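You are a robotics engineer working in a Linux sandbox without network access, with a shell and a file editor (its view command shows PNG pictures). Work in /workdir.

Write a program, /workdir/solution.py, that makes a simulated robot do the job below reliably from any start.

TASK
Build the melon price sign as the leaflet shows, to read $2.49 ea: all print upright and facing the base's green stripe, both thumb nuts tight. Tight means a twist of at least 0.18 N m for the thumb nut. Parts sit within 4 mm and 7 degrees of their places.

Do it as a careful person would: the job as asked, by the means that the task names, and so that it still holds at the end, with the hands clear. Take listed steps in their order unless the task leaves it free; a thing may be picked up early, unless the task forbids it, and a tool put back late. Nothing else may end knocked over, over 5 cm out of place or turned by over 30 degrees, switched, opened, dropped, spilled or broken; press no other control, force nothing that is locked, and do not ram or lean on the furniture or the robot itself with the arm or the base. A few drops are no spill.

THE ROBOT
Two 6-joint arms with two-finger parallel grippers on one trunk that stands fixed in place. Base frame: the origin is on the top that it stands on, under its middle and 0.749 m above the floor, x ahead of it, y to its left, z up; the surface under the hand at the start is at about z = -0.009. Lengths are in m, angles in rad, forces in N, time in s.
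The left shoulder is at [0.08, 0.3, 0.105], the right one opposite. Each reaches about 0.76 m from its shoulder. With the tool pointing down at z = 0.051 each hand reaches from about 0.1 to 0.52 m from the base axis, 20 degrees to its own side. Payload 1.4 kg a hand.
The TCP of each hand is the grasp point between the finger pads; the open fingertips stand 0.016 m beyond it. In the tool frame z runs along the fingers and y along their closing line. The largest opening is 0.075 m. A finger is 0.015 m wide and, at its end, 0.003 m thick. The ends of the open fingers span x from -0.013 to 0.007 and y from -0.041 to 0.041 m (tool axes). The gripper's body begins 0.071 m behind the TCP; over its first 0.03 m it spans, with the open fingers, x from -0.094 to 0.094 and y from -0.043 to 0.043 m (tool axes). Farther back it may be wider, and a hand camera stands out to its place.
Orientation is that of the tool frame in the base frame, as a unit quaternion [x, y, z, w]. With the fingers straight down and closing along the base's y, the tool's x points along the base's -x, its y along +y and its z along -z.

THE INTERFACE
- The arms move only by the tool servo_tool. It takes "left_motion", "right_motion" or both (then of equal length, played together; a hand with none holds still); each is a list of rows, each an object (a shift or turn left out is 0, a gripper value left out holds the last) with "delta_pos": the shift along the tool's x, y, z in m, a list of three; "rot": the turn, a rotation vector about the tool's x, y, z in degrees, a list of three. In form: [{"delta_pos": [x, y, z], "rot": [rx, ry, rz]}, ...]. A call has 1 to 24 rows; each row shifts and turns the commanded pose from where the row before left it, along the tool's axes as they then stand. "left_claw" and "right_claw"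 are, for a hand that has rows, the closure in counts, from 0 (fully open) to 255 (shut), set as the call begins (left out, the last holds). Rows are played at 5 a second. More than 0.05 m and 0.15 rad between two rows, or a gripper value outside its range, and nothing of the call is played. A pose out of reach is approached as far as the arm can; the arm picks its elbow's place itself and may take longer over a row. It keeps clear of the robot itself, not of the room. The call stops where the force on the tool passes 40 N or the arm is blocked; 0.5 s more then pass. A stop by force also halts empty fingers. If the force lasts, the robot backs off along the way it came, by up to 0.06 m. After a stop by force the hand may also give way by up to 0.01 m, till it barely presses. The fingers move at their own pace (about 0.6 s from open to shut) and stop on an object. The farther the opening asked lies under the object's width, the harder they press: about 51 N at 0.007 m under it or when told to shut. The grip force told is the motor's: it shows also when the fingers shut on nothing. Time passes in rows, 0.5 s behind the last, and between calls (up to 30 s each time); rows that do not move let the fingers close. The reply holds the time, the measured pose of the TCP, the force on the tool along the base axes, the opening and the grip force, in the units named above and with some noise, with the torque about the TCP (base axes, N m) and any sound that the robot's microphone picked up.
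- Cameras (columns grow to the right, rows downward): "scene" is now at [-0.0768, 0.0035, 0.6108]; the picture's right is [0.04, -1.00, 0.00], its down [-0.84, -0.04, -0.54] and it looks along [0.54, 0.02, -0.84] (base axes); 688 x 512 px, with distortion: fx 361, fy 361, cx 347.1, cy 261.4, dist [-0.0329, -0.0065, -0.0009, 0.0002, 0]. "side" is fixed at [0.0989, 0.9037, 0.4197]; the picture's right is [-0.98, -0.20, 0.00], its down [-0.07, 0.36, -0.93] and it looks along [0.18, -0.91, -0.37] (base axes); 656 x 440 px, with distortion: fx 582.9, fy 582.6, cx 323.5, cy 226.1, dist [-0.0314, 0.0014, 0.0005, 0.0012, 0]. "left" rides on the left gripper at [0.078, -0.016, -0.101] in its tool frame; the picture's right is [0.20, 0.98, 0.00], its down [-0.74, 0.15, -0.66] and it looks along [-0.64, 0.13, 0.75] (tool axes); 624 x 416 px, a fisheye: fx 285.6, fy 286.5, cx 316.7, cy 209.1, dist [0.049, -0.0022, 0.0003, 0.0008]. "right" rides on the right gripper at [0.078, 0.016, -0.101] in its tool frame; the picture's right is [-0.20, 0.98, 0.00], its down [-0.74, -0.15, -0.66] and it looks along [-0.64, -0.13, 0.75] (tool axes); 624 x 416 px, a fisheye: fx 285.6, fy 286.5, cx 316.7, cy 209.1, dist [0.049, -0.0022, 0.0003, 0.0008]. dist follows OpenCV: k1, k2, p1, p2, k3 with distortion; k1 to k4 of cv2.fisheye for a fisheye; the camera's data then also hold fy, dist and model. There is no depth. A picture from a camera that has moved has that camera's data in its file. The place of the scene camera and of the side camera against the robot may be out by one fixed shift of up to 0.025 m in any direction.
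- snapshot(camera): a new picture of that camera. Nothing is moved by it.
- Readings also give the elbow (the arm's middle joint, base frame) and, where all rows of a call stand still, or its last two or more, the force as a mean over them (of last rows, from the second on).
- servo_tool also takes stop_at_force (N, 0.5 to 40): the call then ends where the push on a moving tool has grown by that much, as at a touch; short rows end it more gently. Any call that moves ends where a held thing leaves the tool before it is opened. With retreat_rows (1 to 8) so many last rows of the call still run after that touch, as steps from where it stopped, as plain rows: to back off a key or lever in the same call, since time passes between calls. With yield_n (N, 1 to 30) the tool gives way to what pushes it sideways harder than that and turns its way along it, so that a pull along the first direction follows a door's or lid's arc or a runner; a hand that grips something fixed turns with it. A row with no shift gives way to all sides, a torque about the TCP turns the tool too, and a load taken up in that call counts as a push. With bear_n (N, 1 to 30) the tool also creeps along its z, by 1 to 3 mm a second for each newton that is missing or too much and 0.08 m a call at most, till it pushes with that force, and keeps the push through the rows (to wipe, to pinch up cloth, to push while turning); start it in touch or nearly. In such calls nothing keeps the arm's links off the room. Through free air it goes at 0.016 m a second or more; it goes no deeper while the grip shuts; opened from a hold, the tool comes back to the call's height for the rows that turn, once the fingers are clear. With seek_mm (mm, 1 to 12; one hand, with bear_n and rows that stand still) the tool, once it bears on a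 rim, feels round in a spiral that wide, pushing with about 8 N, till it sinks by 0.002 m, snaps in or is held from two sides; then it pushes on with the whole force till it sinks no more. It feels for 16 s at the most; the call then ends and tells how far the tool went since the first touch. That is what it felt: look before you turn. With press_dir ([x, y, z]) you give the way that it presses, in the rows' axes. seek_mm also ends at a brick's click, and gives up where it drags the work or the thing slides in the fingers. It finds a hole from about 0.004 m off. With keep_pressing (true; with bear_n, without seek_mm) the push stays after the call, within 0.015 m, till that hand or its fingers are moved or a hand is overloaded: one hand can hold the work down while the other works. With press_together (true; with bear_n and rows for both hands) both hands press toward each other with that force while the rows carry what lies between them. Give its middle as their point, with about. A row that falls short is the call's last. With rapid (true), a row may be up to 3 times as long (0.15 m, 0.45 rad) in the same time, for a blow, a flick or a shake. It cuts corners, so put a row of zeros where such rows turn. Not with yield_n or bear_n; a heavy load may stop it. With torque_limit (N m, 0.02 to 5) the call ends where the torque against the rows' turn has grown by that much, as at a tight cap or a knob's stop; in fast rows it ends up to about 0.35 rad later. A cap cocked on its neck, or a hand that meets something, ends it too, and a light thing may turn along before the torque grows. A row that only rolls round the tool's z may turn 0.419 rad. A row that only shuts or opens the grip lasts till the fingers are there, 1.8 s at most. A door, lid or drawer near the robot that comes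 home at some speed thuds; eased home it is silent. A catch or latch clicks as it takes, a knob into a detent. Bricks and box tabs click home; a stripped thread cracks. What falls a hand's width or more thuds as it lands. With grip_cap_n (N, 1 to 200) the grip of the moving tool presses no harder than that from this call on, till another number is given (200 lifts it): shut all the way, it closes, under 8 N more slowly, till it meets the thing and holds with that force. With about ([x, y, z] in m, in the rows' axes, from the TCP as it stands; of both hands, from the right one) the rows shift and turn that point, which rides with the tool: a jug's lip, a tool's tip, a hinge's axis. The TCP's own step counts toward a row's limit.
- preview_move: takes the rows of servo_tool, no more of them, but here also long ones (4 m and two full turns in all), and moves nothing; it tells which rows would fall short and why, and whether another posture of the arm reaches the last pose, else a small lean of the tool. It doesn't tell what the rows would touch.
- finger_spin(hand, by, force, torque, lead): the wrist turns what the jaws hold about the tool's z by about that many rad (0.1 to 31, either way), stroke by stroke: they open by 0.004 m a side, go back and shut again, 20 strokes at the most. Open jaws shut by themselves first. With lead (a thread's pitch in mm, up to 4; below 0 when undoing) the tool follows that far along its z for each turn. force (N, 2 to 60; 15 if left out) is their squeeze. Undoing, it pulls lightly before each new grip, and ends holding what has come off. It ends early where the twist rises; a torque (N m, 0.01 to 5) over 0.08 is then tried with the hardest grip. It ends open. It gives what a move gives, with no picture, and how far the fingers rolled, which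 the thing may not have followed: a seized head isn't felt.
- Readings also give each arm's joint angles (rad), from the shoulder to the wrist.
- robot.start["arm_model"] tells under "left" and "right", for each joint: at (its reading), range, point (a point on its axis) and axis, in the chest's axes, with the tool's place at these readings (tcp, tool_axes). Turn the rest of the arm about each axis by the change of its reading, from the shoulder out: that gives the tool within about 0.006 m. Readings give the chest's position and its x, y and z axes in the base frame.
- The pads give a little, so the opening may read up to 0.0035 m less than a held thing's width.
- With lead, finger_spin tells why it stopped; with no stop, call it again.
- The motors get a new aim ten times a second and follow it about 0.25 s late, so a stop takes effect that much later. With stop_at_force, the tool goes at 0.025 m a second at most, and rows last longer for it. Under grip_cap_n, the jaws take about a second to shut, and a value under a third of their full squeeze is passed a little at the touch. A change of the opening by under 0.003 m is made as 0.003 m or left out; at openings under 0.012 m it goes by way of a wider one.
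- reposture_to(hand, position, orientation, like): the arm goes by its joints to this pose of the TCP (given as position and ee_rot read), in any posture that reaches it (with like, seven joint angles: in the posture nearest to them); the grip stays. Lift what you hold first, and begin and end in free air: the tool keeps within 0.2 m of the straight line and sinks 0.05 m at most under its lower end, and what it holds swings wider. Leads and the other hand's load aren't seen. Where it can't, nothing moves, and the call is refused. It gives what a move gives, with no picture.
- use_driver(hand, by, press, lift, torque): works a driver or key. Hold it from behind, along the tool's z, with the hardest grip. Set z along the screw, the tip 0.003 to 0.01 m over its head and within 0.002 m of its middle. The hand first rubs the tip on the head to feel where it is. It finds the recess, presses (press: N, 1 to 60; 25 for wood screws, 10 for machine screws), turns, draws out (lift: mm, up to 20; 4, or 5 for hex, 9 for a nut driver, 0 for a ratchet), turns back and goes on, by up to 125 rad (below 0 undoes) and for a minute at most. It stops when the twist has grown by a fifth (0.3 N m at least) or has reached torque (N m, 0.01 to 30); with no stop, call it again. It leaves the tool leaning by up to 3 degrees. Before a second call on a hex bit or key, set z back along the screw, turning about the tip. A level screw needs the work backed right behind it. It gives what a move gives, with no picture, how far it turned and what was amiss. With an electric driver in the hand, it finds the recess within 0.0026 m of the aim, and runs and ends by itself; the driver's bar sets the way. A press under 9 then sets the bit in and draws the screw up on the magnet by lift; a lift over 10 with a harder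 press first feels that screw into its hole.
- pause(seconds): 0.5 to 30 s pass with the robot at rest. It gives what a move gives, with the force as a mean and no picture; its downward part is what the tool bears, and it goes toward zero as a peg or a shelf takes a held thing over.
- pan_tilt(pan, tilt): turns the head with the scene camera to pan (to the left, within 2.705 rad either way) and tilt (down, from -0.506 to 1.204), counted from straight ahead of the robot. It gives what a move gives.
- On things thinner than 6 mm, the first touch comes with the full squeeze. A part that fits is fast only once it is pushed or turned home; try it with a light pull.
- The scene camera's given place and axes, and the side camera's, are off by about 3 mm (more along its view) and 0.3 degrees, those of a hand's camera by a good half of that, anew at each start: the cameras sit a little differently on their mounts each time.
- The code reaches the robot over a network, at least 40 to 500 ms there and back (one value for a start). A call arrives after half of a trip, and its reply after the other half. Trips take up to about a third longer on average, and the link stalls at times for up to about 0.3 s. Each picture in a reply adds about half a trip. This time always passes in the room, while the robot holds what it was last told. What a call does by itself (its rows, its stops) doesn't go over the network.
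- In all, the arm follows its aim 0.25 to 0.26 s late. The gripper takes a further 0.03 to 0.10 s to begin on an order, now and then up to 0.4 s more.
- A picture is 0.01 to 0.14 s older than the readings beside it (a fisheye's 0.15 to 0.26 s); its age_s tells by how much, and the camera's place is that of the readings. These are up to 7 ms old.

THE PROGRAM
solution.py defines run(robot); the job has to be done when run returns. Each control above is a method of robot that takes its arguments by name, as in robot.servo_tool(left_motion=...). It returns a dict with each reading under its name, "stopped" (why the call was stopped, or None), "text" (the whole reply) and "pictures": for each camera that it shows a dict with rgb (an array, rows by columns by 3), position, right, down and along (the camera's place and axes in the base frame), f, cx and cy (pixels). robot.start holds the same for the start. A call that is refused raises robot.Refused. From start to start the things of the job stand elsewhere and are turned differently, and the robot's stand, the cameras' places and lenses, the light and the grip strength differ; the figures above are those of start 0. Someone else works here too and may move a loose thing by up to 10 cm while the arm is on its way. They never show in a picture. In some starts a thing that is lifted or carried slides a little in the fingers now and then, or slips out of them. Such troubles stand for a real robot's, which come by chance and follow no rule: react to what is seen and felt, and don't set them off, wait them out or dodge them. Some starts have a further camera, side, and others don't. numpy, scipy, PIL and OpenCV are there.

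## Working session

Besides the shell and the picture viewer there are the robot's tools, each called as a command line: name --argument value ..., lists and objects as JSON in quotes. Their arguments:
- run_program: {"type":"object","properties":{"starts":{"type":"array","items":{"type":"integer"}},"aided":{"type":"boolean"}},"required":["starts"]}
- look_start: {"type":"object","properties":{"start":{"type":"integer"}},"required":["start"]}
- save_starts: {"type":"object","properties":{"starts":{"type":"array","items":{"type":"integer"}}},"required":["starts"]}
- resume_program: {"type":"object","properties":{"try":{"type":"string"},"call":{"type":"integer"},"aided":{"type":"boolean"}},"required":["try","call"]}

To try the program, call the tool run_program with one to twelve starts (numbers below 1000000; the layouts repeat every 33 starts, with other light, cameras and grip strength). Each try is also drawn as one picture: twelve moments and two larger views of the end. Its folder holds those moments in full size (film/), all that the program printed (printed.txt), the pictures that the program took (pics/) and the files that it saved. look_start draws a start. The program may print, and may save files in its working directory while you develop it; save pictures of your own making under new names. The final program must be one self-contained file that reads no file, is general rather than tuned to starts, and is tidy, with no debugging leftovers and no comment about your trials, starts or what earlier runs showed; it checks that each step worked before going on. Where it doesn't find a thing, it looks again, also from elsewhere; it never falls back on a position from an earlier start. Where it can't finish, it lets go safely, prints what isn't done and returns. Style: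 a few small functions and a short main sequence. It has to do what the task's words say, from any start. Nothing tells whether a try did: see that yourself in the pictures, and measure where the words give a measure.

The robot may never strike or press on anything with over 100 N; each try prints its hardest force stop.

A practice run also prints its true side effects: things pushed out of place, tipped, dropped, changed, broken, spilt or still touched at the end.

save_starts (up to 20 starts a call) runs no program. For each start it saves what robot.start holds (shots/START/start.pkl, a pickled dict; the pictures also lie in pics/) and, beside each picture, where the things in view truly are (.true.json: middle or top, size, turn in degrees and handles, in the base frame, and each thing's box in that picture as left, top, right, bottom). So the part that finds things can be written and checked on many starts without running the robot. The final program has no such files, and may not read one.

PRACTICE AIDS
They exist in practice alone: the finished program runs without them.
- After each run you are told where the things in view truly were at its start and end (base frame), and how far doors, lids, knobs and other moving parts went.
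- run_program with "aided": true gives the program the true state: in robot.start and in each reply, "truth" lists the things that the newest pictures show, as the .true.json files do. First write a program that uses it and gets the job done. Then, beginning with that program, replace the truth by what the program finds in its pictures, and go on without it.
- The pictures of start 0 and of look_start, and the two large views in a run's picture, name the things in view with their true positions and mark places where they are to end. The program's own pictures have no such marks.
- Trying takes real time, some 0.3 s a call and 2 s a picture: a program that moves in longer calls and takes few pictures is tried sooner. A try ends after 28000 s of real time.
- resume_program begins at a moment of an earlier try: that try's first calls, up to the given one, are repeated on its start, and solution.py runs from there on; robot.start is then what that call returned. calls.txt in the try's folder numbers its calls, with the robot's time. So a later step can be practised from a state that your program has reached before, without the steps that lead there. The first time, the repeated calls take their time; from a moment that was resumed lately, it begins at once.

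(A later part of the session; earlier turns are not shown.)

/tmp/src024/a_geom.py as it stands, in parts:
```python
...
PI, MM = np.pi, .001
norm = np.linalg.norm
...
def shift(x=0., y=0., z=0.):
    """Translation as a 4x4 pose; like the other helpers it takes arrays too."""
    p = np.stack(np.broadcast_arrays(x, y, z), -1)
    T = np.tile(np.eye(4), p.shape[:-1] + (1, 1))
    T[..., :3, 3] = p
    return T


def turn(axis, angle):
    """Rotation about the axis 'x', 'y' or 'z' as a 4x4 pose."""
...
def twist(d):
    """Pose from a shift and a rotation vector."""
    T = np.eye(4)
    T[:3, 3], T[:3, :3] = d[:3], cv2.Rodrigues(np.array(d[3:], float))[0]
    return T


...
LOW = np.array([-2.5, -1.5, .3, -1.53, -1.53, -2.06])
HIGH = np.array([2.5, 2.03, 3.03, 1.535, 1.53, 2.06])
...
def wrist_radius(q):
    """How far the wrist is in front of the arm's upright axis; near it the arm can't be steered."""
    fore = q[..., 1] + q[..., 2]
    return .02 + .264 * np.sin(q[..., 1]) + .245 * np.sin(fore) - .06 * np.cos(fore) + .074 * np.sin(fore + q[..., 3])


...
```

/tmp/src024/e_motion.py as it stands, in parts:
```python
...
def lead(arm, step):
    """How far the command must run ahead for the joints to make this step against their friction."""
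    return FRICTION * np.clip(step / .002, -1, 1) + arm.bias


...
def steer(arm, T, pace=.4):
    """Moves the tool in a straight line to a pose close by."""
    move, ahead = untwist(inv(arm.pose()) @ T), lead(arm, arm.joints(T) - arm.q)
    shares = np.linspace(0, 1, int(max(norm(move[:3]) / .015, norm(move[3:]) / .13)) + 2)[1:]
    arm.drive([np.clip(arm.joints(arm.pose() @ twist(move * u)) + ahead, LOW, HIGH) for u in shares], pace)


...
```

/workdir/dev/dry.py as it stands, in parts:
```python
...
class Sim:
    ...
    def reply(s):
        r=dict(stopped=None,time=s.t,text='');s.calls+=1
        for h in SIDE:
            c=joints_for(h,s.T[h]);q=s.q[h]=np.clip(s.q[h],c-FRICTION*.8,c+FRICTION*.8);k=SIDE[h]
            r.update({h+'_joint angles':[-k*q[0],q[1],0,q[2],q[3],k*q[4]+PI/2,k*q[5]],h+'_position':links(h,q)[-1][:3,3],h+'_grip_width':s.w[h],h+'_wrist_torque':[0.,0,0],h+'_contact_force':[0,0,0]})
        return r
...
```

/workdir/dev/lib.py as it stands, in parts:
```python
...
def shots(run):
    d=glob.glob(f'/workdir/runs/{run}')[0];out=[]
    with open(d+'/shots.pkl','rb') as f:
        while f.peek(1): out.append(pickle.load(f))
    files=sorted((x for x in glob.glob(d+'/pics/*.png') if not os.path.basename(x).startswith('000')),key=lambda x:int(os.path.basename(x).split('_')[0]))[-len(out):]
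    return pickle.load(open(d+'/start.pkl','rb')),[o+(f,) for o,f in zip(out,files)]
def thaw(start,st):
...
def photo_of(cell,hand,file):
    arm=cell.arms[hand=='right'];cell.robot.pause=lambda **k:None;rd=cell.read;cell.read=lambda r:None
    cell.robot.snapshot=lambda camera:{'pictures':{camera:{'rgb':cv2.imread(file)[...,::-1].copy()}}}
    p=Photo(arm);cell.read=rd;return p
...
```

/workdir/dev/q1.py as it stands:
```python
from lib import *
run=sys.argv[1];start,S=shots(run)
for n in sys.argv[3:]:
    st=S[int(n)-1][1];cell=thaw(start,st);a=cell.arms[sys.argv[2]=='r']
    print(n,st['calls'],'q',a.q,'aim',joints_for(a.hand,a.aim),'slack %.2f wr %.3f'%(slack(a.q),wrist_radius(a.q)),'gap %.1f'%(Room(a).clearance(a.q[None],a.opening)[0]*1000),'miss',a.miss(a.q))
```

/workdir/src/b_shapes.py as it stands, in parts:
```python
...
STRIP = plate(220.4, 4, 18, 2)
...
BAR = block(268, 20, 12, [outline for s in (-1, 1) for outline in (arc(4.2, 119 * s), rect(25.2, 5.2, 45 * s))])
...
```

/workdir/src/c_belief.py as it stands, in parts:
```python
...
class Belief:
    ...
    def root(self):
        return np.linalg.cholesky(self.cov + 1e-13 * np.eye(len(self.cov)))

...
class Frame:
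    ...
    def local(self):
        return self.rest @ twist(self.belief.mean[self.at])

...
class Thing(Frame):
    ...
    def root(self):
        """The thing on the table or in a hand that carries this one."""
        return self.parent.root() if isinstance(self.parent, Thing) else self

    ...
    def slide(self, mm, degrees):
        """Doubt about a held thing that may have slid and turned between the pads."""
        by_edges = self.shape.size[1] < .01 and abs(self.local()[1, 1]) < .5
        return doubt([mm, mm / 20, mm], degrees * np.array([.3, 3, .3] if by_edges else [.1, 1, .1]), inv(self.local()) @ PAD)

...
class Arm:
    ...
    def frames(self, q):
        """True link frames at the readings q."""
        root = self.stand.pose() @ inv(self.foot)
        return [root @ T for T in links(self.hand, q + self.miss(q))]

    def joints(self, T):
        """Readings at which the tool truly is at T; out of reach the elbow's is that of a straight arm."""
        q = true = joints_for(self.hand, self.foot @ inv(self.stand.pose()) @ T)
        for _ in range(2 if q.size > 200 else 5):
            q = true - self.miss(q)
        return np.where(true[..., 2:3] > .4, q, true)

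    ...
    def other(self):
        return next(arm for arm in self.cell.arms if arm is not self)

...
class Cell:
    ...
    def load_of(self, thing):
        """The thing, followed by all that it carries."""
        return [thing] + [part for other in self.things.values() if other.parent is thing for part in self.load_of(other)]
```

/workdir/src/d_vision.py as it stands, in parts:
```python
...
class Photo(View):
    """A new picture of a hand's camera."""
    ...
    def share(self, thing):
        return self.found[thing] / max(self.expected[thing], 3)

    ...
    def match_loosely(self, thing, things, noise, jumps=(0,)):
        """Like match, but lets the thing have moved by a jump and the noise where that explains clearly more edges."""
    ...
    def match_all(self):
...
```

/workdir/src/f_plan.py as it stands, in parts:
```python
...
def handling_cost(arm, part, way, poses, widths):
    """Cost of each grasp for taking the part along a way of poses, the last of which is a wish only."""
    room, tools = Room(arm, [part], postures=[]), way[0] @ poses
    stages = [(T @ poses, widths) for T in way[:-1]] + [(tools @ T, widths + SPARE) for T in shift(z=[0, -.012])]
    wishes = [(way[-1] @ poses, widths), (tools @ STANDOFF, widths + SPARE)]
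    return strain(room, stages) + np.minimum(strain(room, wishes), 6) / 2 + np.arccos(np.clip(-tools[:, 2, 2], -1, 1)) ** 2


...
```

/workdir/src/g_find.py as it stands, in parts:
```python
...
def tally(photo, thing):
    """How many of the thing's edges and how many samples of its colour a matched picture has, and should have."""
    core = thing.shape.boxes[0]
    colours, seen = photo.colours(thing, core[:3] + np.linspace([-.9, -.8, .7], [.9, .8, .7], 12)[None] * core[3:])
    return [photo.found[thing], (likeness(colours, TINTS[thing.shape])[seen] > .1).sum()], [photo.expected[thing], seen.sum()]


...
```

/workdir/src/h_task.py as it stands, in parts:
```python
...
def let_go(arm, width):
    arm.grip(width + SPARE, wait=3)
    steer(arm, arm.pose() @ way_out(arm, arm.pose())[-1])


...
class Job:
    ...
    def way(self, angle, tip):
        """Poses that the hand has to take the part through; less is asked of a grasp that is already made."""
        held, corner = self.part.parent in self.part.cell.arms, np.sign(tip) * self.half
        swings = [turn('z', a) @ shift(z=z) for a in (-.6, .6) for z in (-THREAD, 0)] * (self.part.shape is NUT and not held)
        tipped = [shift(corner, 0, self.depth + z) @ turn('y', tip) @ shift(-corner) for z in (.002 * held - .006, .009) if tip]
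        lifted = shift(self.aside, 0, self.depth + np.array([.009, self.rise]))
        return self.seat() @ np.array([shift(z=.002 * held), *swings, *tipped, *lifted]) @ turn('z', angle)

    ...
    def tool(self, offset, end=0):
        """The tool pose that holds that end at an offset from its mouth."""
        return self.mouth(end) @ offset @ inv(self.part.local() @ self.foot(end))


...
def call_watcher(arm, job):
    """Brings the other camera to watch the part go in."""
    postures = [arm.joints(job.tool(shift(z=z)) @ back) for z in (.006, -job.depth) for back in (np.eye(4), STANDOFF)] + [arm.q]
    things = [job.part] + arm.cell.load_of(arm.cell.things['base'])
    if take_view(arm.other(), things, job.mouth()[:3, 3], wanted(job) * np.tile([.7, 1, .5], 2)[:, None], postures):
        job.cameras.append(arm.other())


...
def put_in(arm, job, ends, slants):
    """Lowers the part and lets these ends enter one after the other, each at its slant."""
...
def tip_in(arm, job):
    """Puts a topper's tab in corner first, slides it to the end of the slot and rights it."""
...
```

```bash
cd /workdir && grep -n "slack(\|LOW\|HIGH" src/*.py | cut -c1-170 && cat src/g_find.py
```

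```text
src/a_geom.py:63:LOW = np.array([-2.5, -1.5, .3, -1.53, -1.53, -2.06])
src/a_geom.py:64:HIGH = np.array([2.5, 2.03, 3.03, 1.535, 1.53, 2.06])
src/a_geom.py:117:def slack(q):
src/a_geom.py:119:    return np.min([(q - LOW).min(-1), (HIGH - q).min(-1), q[..., 2] - .5, 8 * (wrist_radius(q) - .05)], 0)
src/e_motion.py:82:            for via in np.clip(arm.joints(way_out), LOW, HIGH):
src/e_motion.py:90:        via = np.clip(via + random.normal(0, .4 * boldness * random.random(), 6), LOW + .03, HIGH - .03)
src/e_motion.py:110:        path = route(arm, np.clip(q, LOW, HIGH))
src/e_motion.py:114:        if arm.drive(path[:-1] + [np.clip(path[-1] + lead(arm, path[-1] - [arm.q, *path][-2]), LOW, HIGH)]):
src/e_motion.py:160:    arm.drive([np.clip(arm.joints(arm.pose() @ twist(move * u)) + ahead, LOW, HIGH) for u in shares], pace)
src/f_plan.py:50:    spare = np.min([slack(q) for q in joints], 0)
src/f_plan.py:73:    worth = np.minimum(gap[:, -1], .025) + 4 * np.minimum(gap.min(1), .006) + np.minimum(slack(q).min(1), .03)
src/f_plan.py:81:    return tools[np.argmax(np.r_[(slack(q) > .02) & (Room(arm).clearance(q, arm.opening) > .002), True])]
src/f_plan.py:98:        spare.append(np.minimum(slack(q), np.minimum(1.4 - np.abs(q[..., 4]), q[..., 2] - .5)))
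src/f_plan.py:167:    q = q[(slack(q) > .08) & (np.abs(q[:, 4]) < 1.2) & (q[:, 2] > .5) & (links(arm.hand, q)[-1][:, 2, 3] > .06)]
src/h_task.py:414:    return arm.drive(np.clip(q[1:] + lead(arm, np.diff(q, axis=0)), LOW, HIGH), **options)


# ---------------------------------------------------------------- finding things by colour
# A tint is the middle and the spread of (red/green, blue/green, brightness), as logarithms against the table's wood.

WOOD = (0, 0, 0), (.07, .09, 1)
DARK = (-.13, .21, -.65), (.05, .07, .4)
GREY = (-.15, .2, -.12), (.06, .08, .3)
PALE = (-.1, .14, 0), (.05, .05, .5)
WHITE = (-.13, .19, .55), (.06, .07, .25)
PAPER = (-.12, .17, 0), (.07, .07, 3)
GOLD = (.1, -.8, -.3), (.14, .3, 1)
LIME = (-.33, -.75, -.6), (.12, .35, 1)
GREEN = (-.55, -.1, -1), (.17, .15, 1)
RED = (.85, .14, -.6), (.25, .2, 1)
TINTS = {BASE: [DARK], BAR: [DARK], TILE_HOLDER: [GREY, PALE], POST_HOLDER: [GREY, PALE],
         PANEL_HOLDER: [GREY, GREEN], TILE: [WHITE, PALE], POST: [WHITE, PALE], STRIP: [LIME], PANEL: [GREEN],
         NUT: [GOLD], STAR: [GOLD], MELON: [RED, GREEN], LEAFLET: [PAPER]}
PITCH = .0025
GRID = np.moveaxis(np.mgrid[-.15:.95:PITCH, -.95:.85:PITCH, :1], 0, -1)[:, :, 0]
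AWAY = shift(z=-50)
FLAT = turn('x', -PI / 2)
RESTS = {STRIP: [np.eye(4), FLAT], POST: FLAT @ turn('z', np.arange(4) * PI / 2),
         BAR: turn('x', np.arange(4) * PI / 2), NUT: turn('x', np.arange(3) * PI / 2)}


def log_colours(rgb):
    red, green, blue = np.moveaxis(np.log(rgb + 6.), -1, 0)
    return np.stack([red - green, blue - green, (red + green + blue) / 3], -1)


def likeness(colours, tints):
    return np.max([np.exp(-.5 * (((colours - middle) / spread) ** 2).sum(-1)) for middle, spread in tints], 0)


def limeness(colours):
    return np.minimum(colours @ [-1, -.4, 0], colours @ [.7, -2, 0])


def sample(image, pixels):
    return cv2.remap(image.astype(np.float32), pixels.astype(np.float32), None, cv2.INTER_LINEAR)


def measure_wood(arm, photos):
    """Notes the colour that the table has for this arm's camera."""
    colours = []
    for photo in photos:
        with photo:
            pixels, seen = photo.pixels(GRID[100:260:4, 180:540:4])
        colours += [sample(photo.rgb, pixels)[seen]] * (photo.arm is arm)
    arm.wood = np.median(log_colours(np.vstack(colours)), 0)


def chart(photos, tints, height, ignored=(), unknown=0.):
    """A map of the level at this height over the table: how much it has the tints; the ignored things count as unknown."""
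    total, weights = .02 * unknown, .02
    for photo in photos:
        with photo:
            points, camera = apply(photo.cell.table.pose() @ shift(z=height), GRID), photo.arm.camera.pose()
            (pixels, seen), free = photo.pixels(points), np.ones(photo.rgb.shape[:2], np.uint8)
            for thing in ignored:
                corners = photo.project(apply(inv(camera) @ thing.pose(), thing.shape.points))
                cv2.fillConvexPoly(free, cv2.convexHull(corners.round().astype(np.int32)), 0)
        rays = points - camera[:3, 3]
        weight = seen * sample(cv2.erode(free, None), pixels) * (rays[..., 2] / norm(rays, axis=-1)) ** 4
        total += weight * sample(likeness(log_colours(cv2.blur(photo.rgb, (3, 3))) - photo.arm.wood, tints), pixels)
        weights += weight
    return (total / weights).astype(np.float32)


def patches(level, width, depth):
    """The places where a patch of this size stands out most on a chart, as (score, pose)."""
    reach = int(np.hypot(width, depth) / 2 / PITCH) + 6
    cells = np.moveaxis(np.mgrid[-reach:reach + 1, -reach:reach + 1], 0, -1) * PITCH
    yaws, scores = np.arange(0, PI, .01 / max(width, depth, .06)), []
    for yaw in yaws:
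        u, v = np.moveaxis(np.abs(cells @ turn('z', yaw)[:2, :2]) - [width / 2, depth / 2], -1, 0)
        zones = (u < 0) & (v < 0), (np.abs(u - .007) < .006) & (v < 0), (np.abs(v - .007) < .006) & (u < 0)
        scores.append(cv2.filter2D(level, -1, sum(k * zone / zone.sum() for k, zone in zip((1, -.5, -.5), zones))))
    best, yaws = np.max(scores, 0), yaws[np.argmax(scores, 0)]
    peaks = (best == cv2.dilate(best, np.ones((15, 15)))) & (best > max(.1, .6 * best.max()))
    return sorted(zip(best[peaks], shift(*GRID[peaks].T) @ turn('z', yaws[peaks])), key=first, reverse=True)[:3]


def tally(photo, thing):
    """How many of the thing's edges and how many samples of its colour a matched picture has, and should have."""
    core = thing.shape.boxes[0]
    colours, seen = photo.colours(thing, core[:3] + np.linspace([-.9, -.8, .7], [.9, .8, .7], 12)[None] * core[3:])
    return [photo.found[thing], (likeness(colours, TINTS[thing.shape])[seen] > .1).sum()], [photo.expected[thing], seen.sum()]


def evidence(photos, things):
    """Fits the things to the pictures; returns the share of their edges and colours that is there, and how much was expected."""
    counts = np.zeros((len(things), 2, 2))
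    for photo in photos:
        with photo:
            photo.found, photo.expected = collections.Counter(), collections.Counter()
            photo.match(things)
            if things[0].shape is STRIP:
                photo.match_ends(things[0])
            counts += [tally(photo, thing) for thing in things]
    found, expected = counts[:, 0], counts[:, 1] + 3
    return (found / expected)[:1 if things[0].shape is BASE else None].mean(0) @ [.8, .2], expected[:, 0].sum()


def choose(photos, thing, guesses, detail=0., least=.6):
    """Puts the thing at the guess (parent, pose, doubt) that the pictures bear out best, if any is good enough.

    With detail, a guess gains by explaining more edges than the others."""
    cell, belief = thing.cell, thing.belief
    before = thing.parent, thing.rest, belief.mean, belief.cov
    outcomes, room = [(0, before)], Room(cell.arms[0], cell.load_of(thing), [])
    for guess in guesses:
        thing.attach(*guess)
        share, count = evidence(sorted(photos, key=lambda photo: norm(photo.eye - thing.middle()))[:8], cell.load_of(thing))
        housed = guess[0] is not cell.table
        if share > least and (housed or room.gaps(thing.middle()[None], 0)[0] > 0):
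            outcomes.append((share + .04 * housed + detail * np.log(count), (*guess[:2], belief.mean, belief.cov)))
        belief.mean, belief.cov = before[2:]
    note('choose', thing.name, len(guesses), 100 * np.sort([o[0] for o in outcomes])[::-1][:6])
    thing.parent, thing.rest, belief.mean, belief.cov = max(outcomes, key=first)[1]


def first(items):
    return items[0]


def ground_at(thing, places):
    """Heights over the table of the low things at these places, other than this one."""
    cell, tops = thing.cell, []
    for T, half in cell.solids(cell.load_of(thing)):
        x, y, z = (inv(T) @ cell.table.pose() @ places)[..., :3, 3].T
        tops.append((half[2] - z) * ((abs(x) < half[0]) & (abs(y) < half[1]) & (half[2] - z < .06)))
    return np.max(tops, 0)


def leanings(thing, place, width, depth):
    """Poses in which a slab may lean on what is under it at this place, along or across."""
    steps, slopes, found = np.linspace(-.5, .5, 25), np.linspace(-.8, .8, 161), []
    for axis, size, spots in (('y', width, shift(steps * width)), ('x', depth, shift(0, -steps * depth))):
        lifts = (ground_at(thing, place @ spots) + np.outer(slopes, steps * size)).max(1)
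        k = np.argmin(lifts)
        found += [shift(z=lifts[k]) @ place @ turn(axis, np.arctan(slopes[k]))] * bool(abs(slopes[k]) > .005)
    return found


def charted(photos, thing, height):
    """The chart of the thing's tints, without the known things that look like it."""
    shape, others = thing.shape, [other for other in thing.cell.things.values() if other.root() is not thing]
    alike = [other for other in others if other.shape in TINTS and not other.lost()
             and (LEAFLET in (shape, other.shape) or TINTS[other.shape][0] == TINTS[shape][0])]
    return thing.cell.top * chart(photos, [WHITE] if shape in (TILE, POST) else TINTS[shape], height, alike, .35 * thing.fallen)


def standing_places(photos, thing):
    """Guesses at where the thing stands on the table."""
    shape = thing.shape
    width, depth, height = (.42, .04, 0) if shape is LEAFLET else 2 * shape.boxes[0, 3:]
    flips = turn('z', [0] if shape in (BAR, STRIP, NUT) else [0, PI]) @ shift(0, -depth / 2 * (shape is LEAFLET))
    places = [T @ flip for _, T in patches(charted(photos, thing, .7 * height), width, depth)
              for flip in flips if ground_at(thing, T) < .012]
    return [(thing.cell.table, T, thing.drift(5, 2, T)) for T in places if shape is not BASE or T[:, 0] @ thing.local()[:, 0] > 0]


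def fallen_places(photos, thing):
    """Guesses at where the part lies, on whichever side, on the table or on something else."""
    levels, guesses = [charted(photos, thing, height) for height in (.005, .016, .028)], []
    boxes, table = thing.shape.boxes, thing.cell.table
    for rest in RESTS.get(thing.shape, [FLAT]):
        corners = apply(rest, np.r_[boxes[:, :3] - boxes[:, 3:], boxes[:, :3] + boxes[:, 3:]])
        width, depth, _ = np.ptp(corners, axis=0)
        poses = shift(*-corners.min(0) - [width / 2, depth / 2, 0]) @ rest
        poses = turn('z', [0, PI] if thing.shape in (POST, NUT, MELON, STAR) else [0]) @ poses
        for _, T in sorted((patch for level in levels for patch in patches(level, width, depth)), key=first)[-5:]:
            for askew, ground in enumerate([shift(z=ground_at(thing, T)) @ T] + leanings(thing, T, width, depth)):
                guesses += [(table, pose, thing.drift(5, 2, pose, askew)) for pose in ground @ poses]
    return guesses


def find_table(photos):
    """Marks the table on the chart; returns the corners of its outline and its four directions."""
    wood = cv2.erode(np.uint8(chart(photos, [WOOD], 0) > .4), None)
    outline = cv2.convexHull(max(cv2.findContours(wood, cv2.RETR_EXTERNAL, cv2.CHAIN_APPROX_SIMPLE)[0], key=cv2.contourArea))
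    photos[0].cell.top = cv2.fillConvexPoly(np.zeros_like(wood), outline, 1)
    return GRID[outline[:, 0, 1], outline[:, 0, 0]], turn('z', np.radians(np.arange(0, 360, 90) - cv2.minAreaRect(outline)[2]))


def raise_walls(cell, corners, sides):
    """The table stands in a corner of the room, with walls behind the leaflet and to its right."""
    back = np.argmax(sides[:, :, 1] @ cell.things['leaflet'].pose()[:, 1])
    for name, side, gap in (('back wall', sides[back], .02), ('side wall', sides[back - 1], .05)):
        Thing(cell, name, WALL, cell.table, side @ shift(0, (corners @ side[:3, 1]).max() + gap), doubt(0, 0))


# ---------------------------------------------------------------- telling front from back

# Each front has an ink, which is a change of colour, and boxes (left, right, low, high): a field, then the print on it.
BLACK_INK, RED_INK, ORANGE_INK, GREEN_INK = (0, 0, -1), (.25, 0, 0), (1.3, 0, 0), (-.7, -.7, 0)
PRINTS = {BASE: (GREEN_INK, (-120, 120, 2, 22), (-100, 100, 7, 17)),
          TILE: (BLACK_INK, (-16, 16, 3, 65), (-11, 11, 18, 62)),
          'tile $': (BLACK_INK, (-16, 16, 3, 65), (-5, 8, 33, 60)),
          'tile ea': (BLACK_INK, (-16, 16, 3, 65), (-13, 13, 21, 42)),
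          STRIP: (BLACK_INK, (-102, 102, 7, 13), (-88, -36, 0, 18), (-18, 88, 0, 18)),
          PANEL: (RED_INK, (-102, 102, 12, 35), (-90, -62, 20, 35)),
          MELON: (RED_INK, (-9, 9, 3, 40), (-9, 9, 19, 40)),
          STAR: (ORANGE_INK, (-17, 17, 21, 56), (-15, 15, 26, 34), (-15, 15, 41, 49))}


def print_of(thing):
    """The ink, a grid (x, z) over the field of the front, and where on it the print is, upright and upside down."""
    ink, (left, right, low, high), *boxes = PRINTS.get(thing.name, PRINTS[thing.shape])
    z, x = np.mgrid[low:high + 1, left:right + 1]
    mask = np.any([(a <= x) & (x <= b) & (c <= z) & (z <= d) for a, b, c, d in boxes], 0)
    return ink, x * MM, z * MM, (mask, mask[::-1, ::-1])


def face_of(thing, side):
    """A grid of points on the front (-1) or the back (1)."""
    _, x, z, _ = print_of(thing)
    return np.stack([-side * x, 0 * x + side * thing.shape.size[1] / 2, z], -1)


def amounts_of_print(thing, colours, seen):
    """How much more of the ink a face has where the print would be, upright and upside down."""
    ink, x, z, masks = print_of(thing)
    terms = [np.stack([mask, x, z, x * x, np.ones_like(x)], -1)[seen] for mask in masks]
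    return [np.linalg.lstsq(A, colours[seen] @ ink, rcond=None)[0][0] for A in terms]


def face_views(arm, thing):
    """Readings from which the arm's camera sees an unread face, as (worth, arm, readings, side)."""
    here, choices = arm.q, viewpoints(arm, thing.middle(), None if arm.other().held() else [])
    eyes = (inv(thing.pose()) @ arm.frames(choices)[-1] @ arm.camera.local())[:, :3, 3]
    detail, views = np.abs(eyes[:, 1]) / norm(eyes, axis=1) ** 2 * np.isin(np.sign(eyes[:, 1]), thing.unread), []
    for k in np.argsort(-detail)[:30]:
        arm.q, side = choices[k], np.sign(eyes[k, 1])
        seen = View(arm).in_sight(thing, face_of(thing, side)[::3, ::3])[1]
        views.append((detail[k] * seen.mean() ** 3, arm, choices[k], side))
    arm.q = here
    return views


def read_face(cell, thing):
    """Looks at an unread face from close by; returns which face, and how much print there is in its two zones."""
    views = [view for arm in cell.arms if not arm.held() for view in face_views(arm, thing) if view[0] > .3]
    for worth, arm, q, side in sorted(views, key=first, reverse=True)[:6]:
        open_to(arm, .075)
        if arm.other().held() is not thing:
            make_way(arm.other(), [q])
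        if reach(arm, q):
            photo = look(arm, thing)
            note('FACE', thing.name, side, worth, photo.share(thing))
            if photo.lacks(thing):
                raise Astray(f'the {thing.name} is not where it was')
            return side, amounts_of_print(thing, *photo.colours(thing, face_of(thing, side)))
    raise Setback(f'no view of the face of the {thing.name}')


def find_front(cell, thing):
    """Tells by the print which way round the thing is. Top and foot of a fallen plate are told by its front only."""
    side, (upright, upside_down) = read_face(cell, thing)
    note('ink', upright, upside_down)
    printed, reversible = max(upright, upside_down) > .08, thing.fallen and thing.shape in (TILE, STRIP, PANEL)
    if printed != (side < 0):
        thing.reverse('z')
    if printed and reversible and upside_down > upright:
        thing.reverse('y')
    thing.unread = (-1,) * (reversible and not printed)


# ---------------------------------------------------------------- surveying the table

NARROW_VIEWS = [(-.2, -1), (-1.05, -1), (-.5, 0), (.1, 0), (.15, 1)]
WIDE_VIEWS = [(.9, 1), (.55, 0), (.3, -1)]
KIT = [('base', BASE, []),
       ('tile holder', TILE_HOLDER, [(f'tile {sign}', TILE, (54 * (i % 4) - 81, 70 * (i // 4) - 35, 32 * (i // 4) + 6))
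                                     for i, sign in enumerate('9 $ 7 2. 5 ea 4 3.'.split())]),
       ('post holder', POST_HOLDER, [('post 1', POST, (-102, 0, 5)), ('post 2', POST, (-42, 0, 5)),
                                     ('star topper', STAR, (28, 0, 15)), ('melon topper', MELON, (110, 0, 15))]),
       ('panel holder', PANEL_HOLDER, [('name panel', PANEL, (0, 25, 4))]),
       ('leaflet', LEAFLET, []), ('origin strip', STRIP, []), ('cross bar', BAR, []), ('nut 1', NUT, []), ('nut 2', NUT, [])]


def calibrate_camera(arm):
    """Places the camera against its own open fingers."""
    photo, fingers = Photo(arm), Frame(arm.cell.belief, arm, np.eye(4), doubt(.2, .2))
    photo.covers, fingers.shape = [], OPEN_FINGERS
    photo.match([fingers], least=.6)


def over_table(arm, q):
    """Whether the hand stays over the table at the readings q; beyond its edges there may be walls."""
    rows, columns, _ = ((joined(arm.balls(q, .075)[3:])[0] - GRID[0, 0]) / PITCH).astype(int).T
    return arm.cell.top[rows, columns].all()


def survey(cell, views, aside=0.):
    """Takes pictures of the table from above with both hands; a view is (swing of the arm outward, roll of the hand)."""
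    photos = []
    park_both(cell)
    for arm in cell.arms:
        s = SIDE[arm.hand]
        if not arm.held():
            open_to(arm, .075)
        for pan, roll in views:
            q = np.array([s * (pan + aside), -.3, 1.45, 1.48, -.15 * s * roll, 1.57 * s * roll])
            if ((pan, roll) in NARROW_VIEWS or over_table(arm, q)) and reach(arm, q):
                photos.append(Photo(arm))
        make_way(arm, [arm.other().q])
    return photos


def list_kit(cell):
    for name, shape, parts in KIT:
        thing = Thing(cell, name, shape, cell.table, AWAY, doubt(0, 0))
        for part_name, part_shape, place in parts:
            Thing(cell, part_name, part_shape, thing, shift(*np.multiply(place, MM)), doubt(.4, .4))
    cell.things['origin strip'].homes = [(cell.things['panel holder'], shift(0, -.025, .008), doubt([2, .4, .3], .4))]


def close_ups(cell, point):
    """Up to four pictures of a place from close by, from different sides."""
    photos = []
    for arm in [arm for arm in cell.arms if not arm.held()]:
        choices = viewpoints(arm, point, distances=(.16, .3))
        eyes = (arm.frames(choices)[-1] @ arm.camera.local())[:, :3, 3]
        for _ in range(2 * bool(len(choices))):
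            apart = np.min([norm(eyes - photo.eye, axis=1) for photo in photos] + [0 * eyes[:, 0] + .15], 0)
            if reach(arm, choices[np.argmax(apart * (eyes - point)[:, 2] / norm(eyes - point, axis=1) ** 2)]):
                photos.append(look(arm))
        make_way(arm, [arm.other().q])
    return photos


def search(photos, thing):
    """Looks for the thing in the pictures; tells whether it is there, else it stays where it was thought to be."""
    cell, last = thing.cell, thing.local()
    stay = [(cell.table, last, thing.drift(5, 2))] * (not thing.lost())
    thing.attach(cell.table, AWAY @ last, doubt(0, 0))
    choose(photos, thing, stay + thing.homes + (fallen_places if thing.fallen else standing_places)(photos, thing))
    if thing.lost():
        thing.attach(cell.table, last, thing.drift(5, 2, last))
        return False
    if thing.fallen and thing.parent is cell.table:
        spot, photos = thing.middle(), photos + close_ups(cell, thing.middle())
        slides = shift(np.arange(-.06, .061, .01) if thing.shape.size[0] > .1 else np.zeros(1))
        guesses = [(cell.table, T, thing.drift(3, 1, askew=True)) for T in thing.local() @ slides]
        guesses += thing.homes + fallen_places(photos, thing)
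        choose(photos, thing, [g for g in guesses if norm((g[0].pose() @ g[1])[:3, 3] - spot) < .12], detail=.25)
    if thing.shape in PRINTS and (thing.fallen or thing.shape is STRIP):
        thing.unread = (-1, 1) * (thing.parent is cell.table or thing.shape is STRIP)
    thing.fallen &= thing.parent is cell.table
    return True


def take_stock(cell, needed, photos=()):
    """Makes sure of where everything is; needed things that aren't found are looked for again from other places."""
    missing = [thing for thing in cell.things.values() if thing.parent is cell.table and thing.shape in TINTS]
    for aside in cell.random.permutation([.1, -.1, -.25]):
        photos = photos or survey(cell, NARROW_VIEWS + WIDE_VIEWS, aside)
        missing = [thing for thing in sorted(missing, key=lambda thing: thing.fallen) if not search(photos, thing)]
        photos, names = (), [thing.name for thing in needed if thing.root() in missing]
        if not names:
            return
    raise Astray('not found: ' + ', '.join(names))


def explore(cell):
    for arm in cell.arms:
        calibrate_camera(arm)
    for arm in cell.arms:
        arm.drive([np.r_[arm.q[0], .1, 1.2, 1.45, 0, 0], PARK])
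    photos = survey(cell, NARROW_VIEWS)
    align_cameras(photos)
    for arm in cell.arms:
        measure_wood(arm, photos)
    find_table(photos)
    photos += survey(cell, WIDE_VIEWS)
    outline = find_table(photos)
    list_kit(cell)
    take_stock(cell, list(cell.things.values()), photos)
    raise_walls(cell, *outline)
```

```bash
cd /workdir && ./ed <<'E'
@@ a sub


def slack(q):
    """How far the joints are from their nearest limit, and from postures in which the arm can't be steered."""
    return np.min([(q - LOW).min(-1), (HIGH - q).min(-1), q[..., 2] - .5, 8 * (wrist_radius(q) - .05)], 0)
==
@@ c sub
    def pose(self):
        return self.frames(self.q)[-1]
==
    def limits(self, q):
        """The range of the readings near q; the true joints must keep within theirs too."""
        miss = self.miss(q)
        return LOW - np.minimum(miss, 0), HIGH - np.maximum(miss, 0)

    def clip(self, q):
        return np.clip(q, *self.limits(q))

    def slack(self, q):
        """How far the joints are from their nearest limit, and from postures in which the arm can't be steered."""
        low, high = self.limits(q)
        return np.min([(q - low).min(-1), (high - q).min(-1), q[..., 2] - .5, 8 * (wrist_radius(q) - .05)], 0)

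    def pose(self):
        return self.frames(self.q)[-1]
@@ c sub
        self.torque = np.array(reply[self.hand + '_wrist_torque'])
==
        self.push, self.torque = reply[self.hand + '_contact_force'][2], reply[self.hand + '_wrist_torque'][2]
@@ c sub
        for goal in path:
==
        for goal in map(self.clip, path):
@@ c sub
                if reply['stopped'] and 'torque' not in reply['stopped']:
==
                self.aim_doubt = np.eye(6) * (0 if reply['stopped'] else .02) ** 2
                if reply['stopped'] and 'torque' not in reply['stopped']:
@@ e sub
np.clip(arm.joints(way_out), LOW, HIGH)
==
arm.clip(arm.joints(way_out))
@@ e sub
np.clip(via + random.normal(0, .4 * boldness * random.random(), 6), LOW + .03, HIGH - .03)
==
arm.clip(np.clip(via + random.normal(0, .4 * boldness * random.random(), 6), LOW + .03, HIGH - .03))
@@ e sub
np.clip(q, LOW, HIGH)
==
arm.clip(q)
@@ e sub
np.clip(path[-1] + lead(arm, path[-1] - [arm.q, *path][-2]), LOW, HIGH)
==
path[-1] + lead(arm, path[-1] - [arm.q, *path][-2])
@@ e sub
np.clip(arm.joints(arm.pose() @ twist(move * u)) + ahead, LOW, HIGH)
==
arm.joints(arm.pose() @ twist(move * u)) + ahead
@@ h sub
np.clip(q[1:] + lead(arm, np.diff(q, axis=0)), LOW, HIGH)
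==
q[1:] + lead(arm, np.diff(q, axis=0))
@@ h all
arm.torque[2]
==
arm.torque
@@ f all
slack(q)
==
arm.slack(q)
@@ f sub
[arm.slack(q) for q in joints]
==
[room.arm.slack(q) for q in joints]
@@ d sub
            if not loose or (share > .6 and count > .7 * outcomes[0][1]):
==
            if not loose or (share > (.82 if np.any(jump) else .6) and count > .7 * outcomes[0][1]):
@@ d span
    def match_ends(self, thing):
==
    def match_ends(self, thing):
==
    def match_slid(self, thing):
        """Tries whether a held thing that fits poorly has slid a long way between the fingers."""
        if thing.parent in self.cell.arms and self.share(thing) < .85:
            self.match_loosely(thing, [thing], thing.slide(3, 3), SLIDES)


@@ d span
SLIDES = 
==
    if sought and sought.root() is not sought
==
def look(arm, sought=None):
    """Takes a picture and corrects the belief with all known things that it shows; searches wider for a sought one."""
    photo = Photo(arm).match_all()
    if sought:
        photo.match_slid(sought)

@@ d sub
    if sought and sought.shape is STRIP:
==
    if sought and sought.shape is STRIP and sought.parent is not arm.other():
@@ d sub
if any(p)])
==
if any(p)])
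SLIDES = np.kron([[-.008], [.008], [-.016], [.016]], [[0, 0, 1], [1, 0, 0]])
E
sed -n '/def match_slid/,/def match_ends/p;/^def look/,/^def common/p' src/d_vision.py; tail -5 src/a_geom.py; cat ed; grep -n "slack" dev/dry*.py dev/q1.py
```

```text
FAILED end d span     def match_ends(self, thing):
def look(arm, sought=None):
    """Takes a picture and corrects the belief with all known things that it shows; searches wider for a sought one."""
    photo = Photo(arm).match_all()
    if sought:
        photo.match_slid(sought)
    if sought and sought.root() is not sought and photo.share(sought) < .7:
        photo.match_loosely(sought, [sought], 2 * sought.play())
    if sought and photo.lacks(sought) and sought.root().parent is arm.cell.table:
        photo.match_loosely(sought.root(), arm.cell.load_of(sought.root()), sought.root().drift(12, 3))
    if sought and sought.shape is STRIP and sought.parent is not arm.other():
        photo.match_ends(sought)
    return photo


def common_spots(photos):
def wrist_radius(q):
    """How far the wrist is in front of the arm's upright axis; near it the arm can't be steered."""
    fore = q[..., 1] + q[..., 2]
    return .02 + .264 * np.sin(q[..., 1]) + .245 * np.sin(fore) - .06 * np.cos(fore) + .074 * np.sin(fore + q[..., 3])

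#!/usr/bin/env python3
"""Patch tool. Blocks:  @@ k sub|all / old / == / new ;  @@ k span / start / == / end-or-empty / == / new ;  @@ k add / text"""
import glob,sys,re
text=sys.stdin.read();open('/tmp/last.patch','w').write(text)
for block in re.split(r'^@@ ',text,flags=re.M)[1:]:
    head,_,body=block.partition('\n');k,op=head.split()
    f=glob.glob(f'/workdir/src/{k}_*.py')[0] if len(k)==1 else '/workdir/dev/'+k
    s=open(f).read();P=re.split(r'^==\n',body,flags=re.M);Q=[p[:-1] for p in P]
    if op=='add': s+=body
    elif s.count(Q[0])==0 or (s.count(Q[0])>1 and op!='all'): print('FAILED',s.count(Q[0]),head,Q[0][:80]);continue
    elif op in('sub','all'): s=s.replace(Q[0],Q[1])
    else:
        i=s.index(Q[0]);j=s.find(Q[1],i+1) if Q[1] else len(s)
        if j<0: print('FAILED end',head,Q[1]);continue
        gap=re.search(r'\n*$',s[i:j]).group() if Q[1] else '\n'
        s=s[:i]+(P[2].rstrip('\n')+gap if P[2].strip() else '')+s[j:]
    open(f,'w').write(s)
for f in glob.glob('/workdir/src/*.py'): compile(open(f).read(),f,'exec')
dev/dry2.py:11:                c=handling_cost(a,job.part,job.way(),poses,widths);print('  ',job.part.name,a.hand,tilts(poses,c),c.min().round(1),job.seat()[:3,3]*100,[tilts(poses,np.where(slack(a.joints(T@poses))>.025,0,np.inf)) for T in job.way()])
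dev/q1.py:5:    print(n,st['calls'],'q',a.q,'aim',joints_for(a.hand,a.aim),'slack %.2f wr %.3f'%(slack(a.q),wrist_radius(a.q)),'gap %.1f'%(Room(a).clearance(a.q[None],a.opening)[0]*1000),'miss',a.miss(a.q))
```

```bash
cd /workdir && sed -i 's/slack(a.q)/a.slack(a.q)/' dev/q1.py && ./ed <<'E'
@@ d sub
    def match_ends(self, thing):
==
    def match_slid(self, thing):
        """Tries whether a held thing that fits poorly has slid a long way between the fingers."""
        if thing.parent in self.cell.arms and self.share(thing) < .85:
            self.match_loosely(thing, [thing], thing.slide(3, 3), SLIDES)

    def match_ends(self, thing):
@@ h sub
    look(giver)
==
    look(giver, part)
@@ h sub
    let_go(giver, giver.opening)
    look(arm)
==
    let_go(giver, giver.opening)
    look(arm, part)
@@ h span
    def reluctance(
==
    def foot(
==
    def reluctance(self, arm, grasps, angle, tip):
        """Cost of tipping the part less than is best or away from the camera, and of doing again what has not worked."""
        blind = tip * self.long * (turn('z', angle) @ grasps @ arm.camera.local())[:, 0, 3] < 0
        return 40 * (self.manners[0][1] - abs(tip)) + 2 * blind + 5 * self.tried.count((arm, tip))
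@@ f span
    finish = [[handling_cost
==
    manners, finish
==
    finish = [[handling_cost(arm, part, job.way(*manner), poses, widths) + job.reluctance(arm, poses, *manner)
               for manner in job.manners] for arm in cell.arms]
@@ h sub
def watch(job):
==
def watch(job, sought=None):
@@ h sub
[look(camera) for
==
[look(camera, sought) for
@@ h sub
watch(job)[0].lacks
==
watch(job, job.part)[0].lacks
@@ h sub
    call_watcher(arm, job)
    watch(job)
==
    call_watcher(arm, job)
    watch(job, job.part)
@@ h sub
        look(arm)
        if norm(job.miss()
==
        look(arm, job.part)
        if norm(job.miss()
@@ h sub
def enter(arm, job, end, slant):
==
def held_up(arm, job, offset, end=0):
    """How far an end of the part stays over the offset, apart from what the arm trails by while it feels no push."""
    trail = np.clip(arm.pose()[2, 3] - job.tool(offset, end)[2, 3], 0, .006) * (arm.push < 3.5)
    return job.miss(end)[2] - offset[2, 3] - trail


def enter(arm, job, end, slant):
@@ h sub
    while job.miss(end)[2] > -.003:
        if job.miss(end)[2] - height > (.004 if end else .007):
==
    while job.miss(end)[2] > -min(.003, 1.2 * job.half * abs(job.tip) or 1):
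        if held_up(arm, job, shift(z=height) @ slant, end) > (.004 if end else .007):
@@ h span
        while job.miss()[2] - height < .007 and
==
            height = min(height
==
        while held_up(arm, job, shift(z=height) @ rock) < .007 and job.miss()[2] > -job.depth - .002:
@@ h sub
        steer(arm, arm.pose())
==
        steer(arm, shift(z=-.001) @ arm.pose())
@@ h span
    if job.tip:
        tip_in(arm, job)
==
    else:
        put_in(arm, job, [0]
==
    if job.long:
        ends = np.sign(job.tip) * np.array([1, -1])
        put_in(arm, job, ends, shift(-.002 * ends * (job.part.shape is not BAR)) @ turn('y', job.tip))
    elif job.tip:
        tip_in(arm, job)
@@ h sub
TIPS = (.22, -.22, .12, -.12, 0)
==
TIPS = (.22, -.22, .12, -.12, 0)
SLANTS = (.052, -.052)
@@ h sub
.1103, depth, rise=.03)
==
.1103, depth, rise=.03, tips=SLANTS)
@@ h sub
turns=(0, PI))]
==
turns=(0, PI), tips=SLANTS)]
E
cd dev && cat > au.py <<'E'
from lib import *
from multiprocessing import Pool
def one(run):
    ev=[];pics=[]
    for l in open(f'/workdir/runs/{run}/log.txt'):
        w=l.split()
        if len(w)<2: continue
        if w[1]=='pic': pics.append(int(w[2]))
        if w[1]=='SITS': ev.append(pics[-2:])
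    start,S=shots(run);out=[];N=0
    for two in ev:
        T=collections.defaultdict(lambda:0)
        for n in two:
            h,st,tr,f=S[n-1];cell=thaw(start,st);p=photo_of(cell,h,f).match_all()
            for t in cell.load_of(cell.things['base'])[1:]: T[t.name]+=np.array(tally(p,t))
        for name,(found,expected) in T.items():
            N+=expected[0]>6
            if (found + 1 < expected * [.45, .3 * ('post' not in name)]).any() or ('156' in run and '$' in name): out.append('%d %s %d/%d %d/%d'%(n,name,found[0],expected[0],found[1],expected[1]))
    return run,int(N),out
runs=[os.path.basename(r) for a in sys.argv[1:] for r in sorted(glob.glob('/workdir/runs/'+a))]
for o in Pool(2).imap(one,runs): print(o)
E
python au.py "026*"
```

```text
('026_start125', 74, [])
('026_start126', 79, [])
('026_start127', 72, [])
('026_start128', 77, ['609 tile ea 5/5 0/12'])
('026_start129', 73, [])
('026_start130', 78, ['427 tile $ 3/3 0/11', '478 tile ea 5/6 0/12'])
('026_start131', 82, [])
('026_start132', 81, ['148 tile 4 10/15 0/12', '186 tile 2. 13/14 0/12', '375 tile 9 7/7 5/24', '375 tile 2. 8/9 6/24', '416 tile 9 2/2 0/5', '416 tile ea 6/8 2/12', '482 tile 9 4/5 1/12', '482 tile $ 6/6 0/12', '482 tile ea 5/5 0/12', '482 tile 4 3/4 0/12'])
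('026_start151', 79, [])
('026_start155', 77, ['506 tile 2. 4/6 0/8'])
('026_start156', 13, ['53 tile $ 35/35 24/24', '77 tile $ 18/19 16/16', '144 tile $ 13/14 20/20', '170 tile $ 1/1 0/0', '208 tile $ 5/5 4/4'])
```

```bash
cd /workdir/dev && cat > au2.py <<'E'
from lib import *
from multiprocessing import Pool
def one(run):
    pics=[int(l.split()[2]) for l in open(f'/workdir/runs/{run}/log.txt') if l.split()[1:2]==['pic']]
    ev=[range(a+1,b) for a,b in zip(pics,pics[1:]) if b-a>8][:3]
    if not ev: return
    start,S=shots(run);out=[]
    for some in ev:
        T=collections.defaultdict(lambda:0)
        for n in some[:16]:
            h,st,tr,f=S[n-1];cell=thaw(start,st);p=photo_of(cell,h,f).match_all()
            for t in cell.load_of(cell.things['base'])[1:]: T[t.name]+=np.array(tally(p,t))
        out.append(' '.join('%s:%d,%d'%(name.split()[-1],*(100*found/(expected+1))) for name,(found,expected) in T.items()))
    return run+' | '.join(['']+out)
runs=[os.path.basename(r) for a in sys.argv[1:] for r in sorted(glob.glob('/workdir/runs/'+a))]
for o in Pool(2).imap(one,runs):
    if o: print(o)
E
python au2.py "026*" "024*" "023*"
```

```text
026_start127 | 9:82,80 $:94,82 2.:76,66 ea:91,90 4:93,81 1:90,21 2:89,26 panel:84,96 strip:89,98
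026_start128 | 9:63,64 $:88,90 2.:86,67 ea:85,66 4:76,76 1:89,30 2:88,62 strip:95,96
026_start151 | 9:80,60 $:68,46 2.:59,72 ea:89,86 4:76,47 1:81,14 1:91,70 2:83,24 panel:80,33 strip:72,75 bar:75,94
026_start156 | $:90,98 2.:57,98 | 9:90,98 $:58,98 2.:92,98 ea:92,95 4:93,98 | 9:83,98 $:37,54 2.:86,98 ea:89,97 4:88,98multiprocessing.pool.RemoteTraceback: 
"""
Traceback (most recent call last):
  File "/workdir/dev/au2.py", line 12, in one
    for t in cell.load_of(cell.things['base'])[1:]: T[t.name]+=np.array(tally(p,t))
                                                    ^^^^^^^^^^^^^^^^^^^^^^^^^^^^^^^
numpy._core._exceptions._UFuncOutputCastingError: Cannot cast ufunc 'add' output from dtype('float64') to dtype('int64') with casting rule 'same_kind'
"""

The above exception was the direct cause of the following exception:

Traceback (most recent call last):
  File "/workdir/dev/au2.py", line 16, in <module>
    for o in Pool(2).imap(one,runs):
             ~~~~~~~~~~~~^^^^^^^^^^
numpy._core._exceptions._UFuncOutputCastingError: Cannot cast ufunc 'add' output from dtype('float64') to dtype('int64') with casting rule 'same_kind'
```

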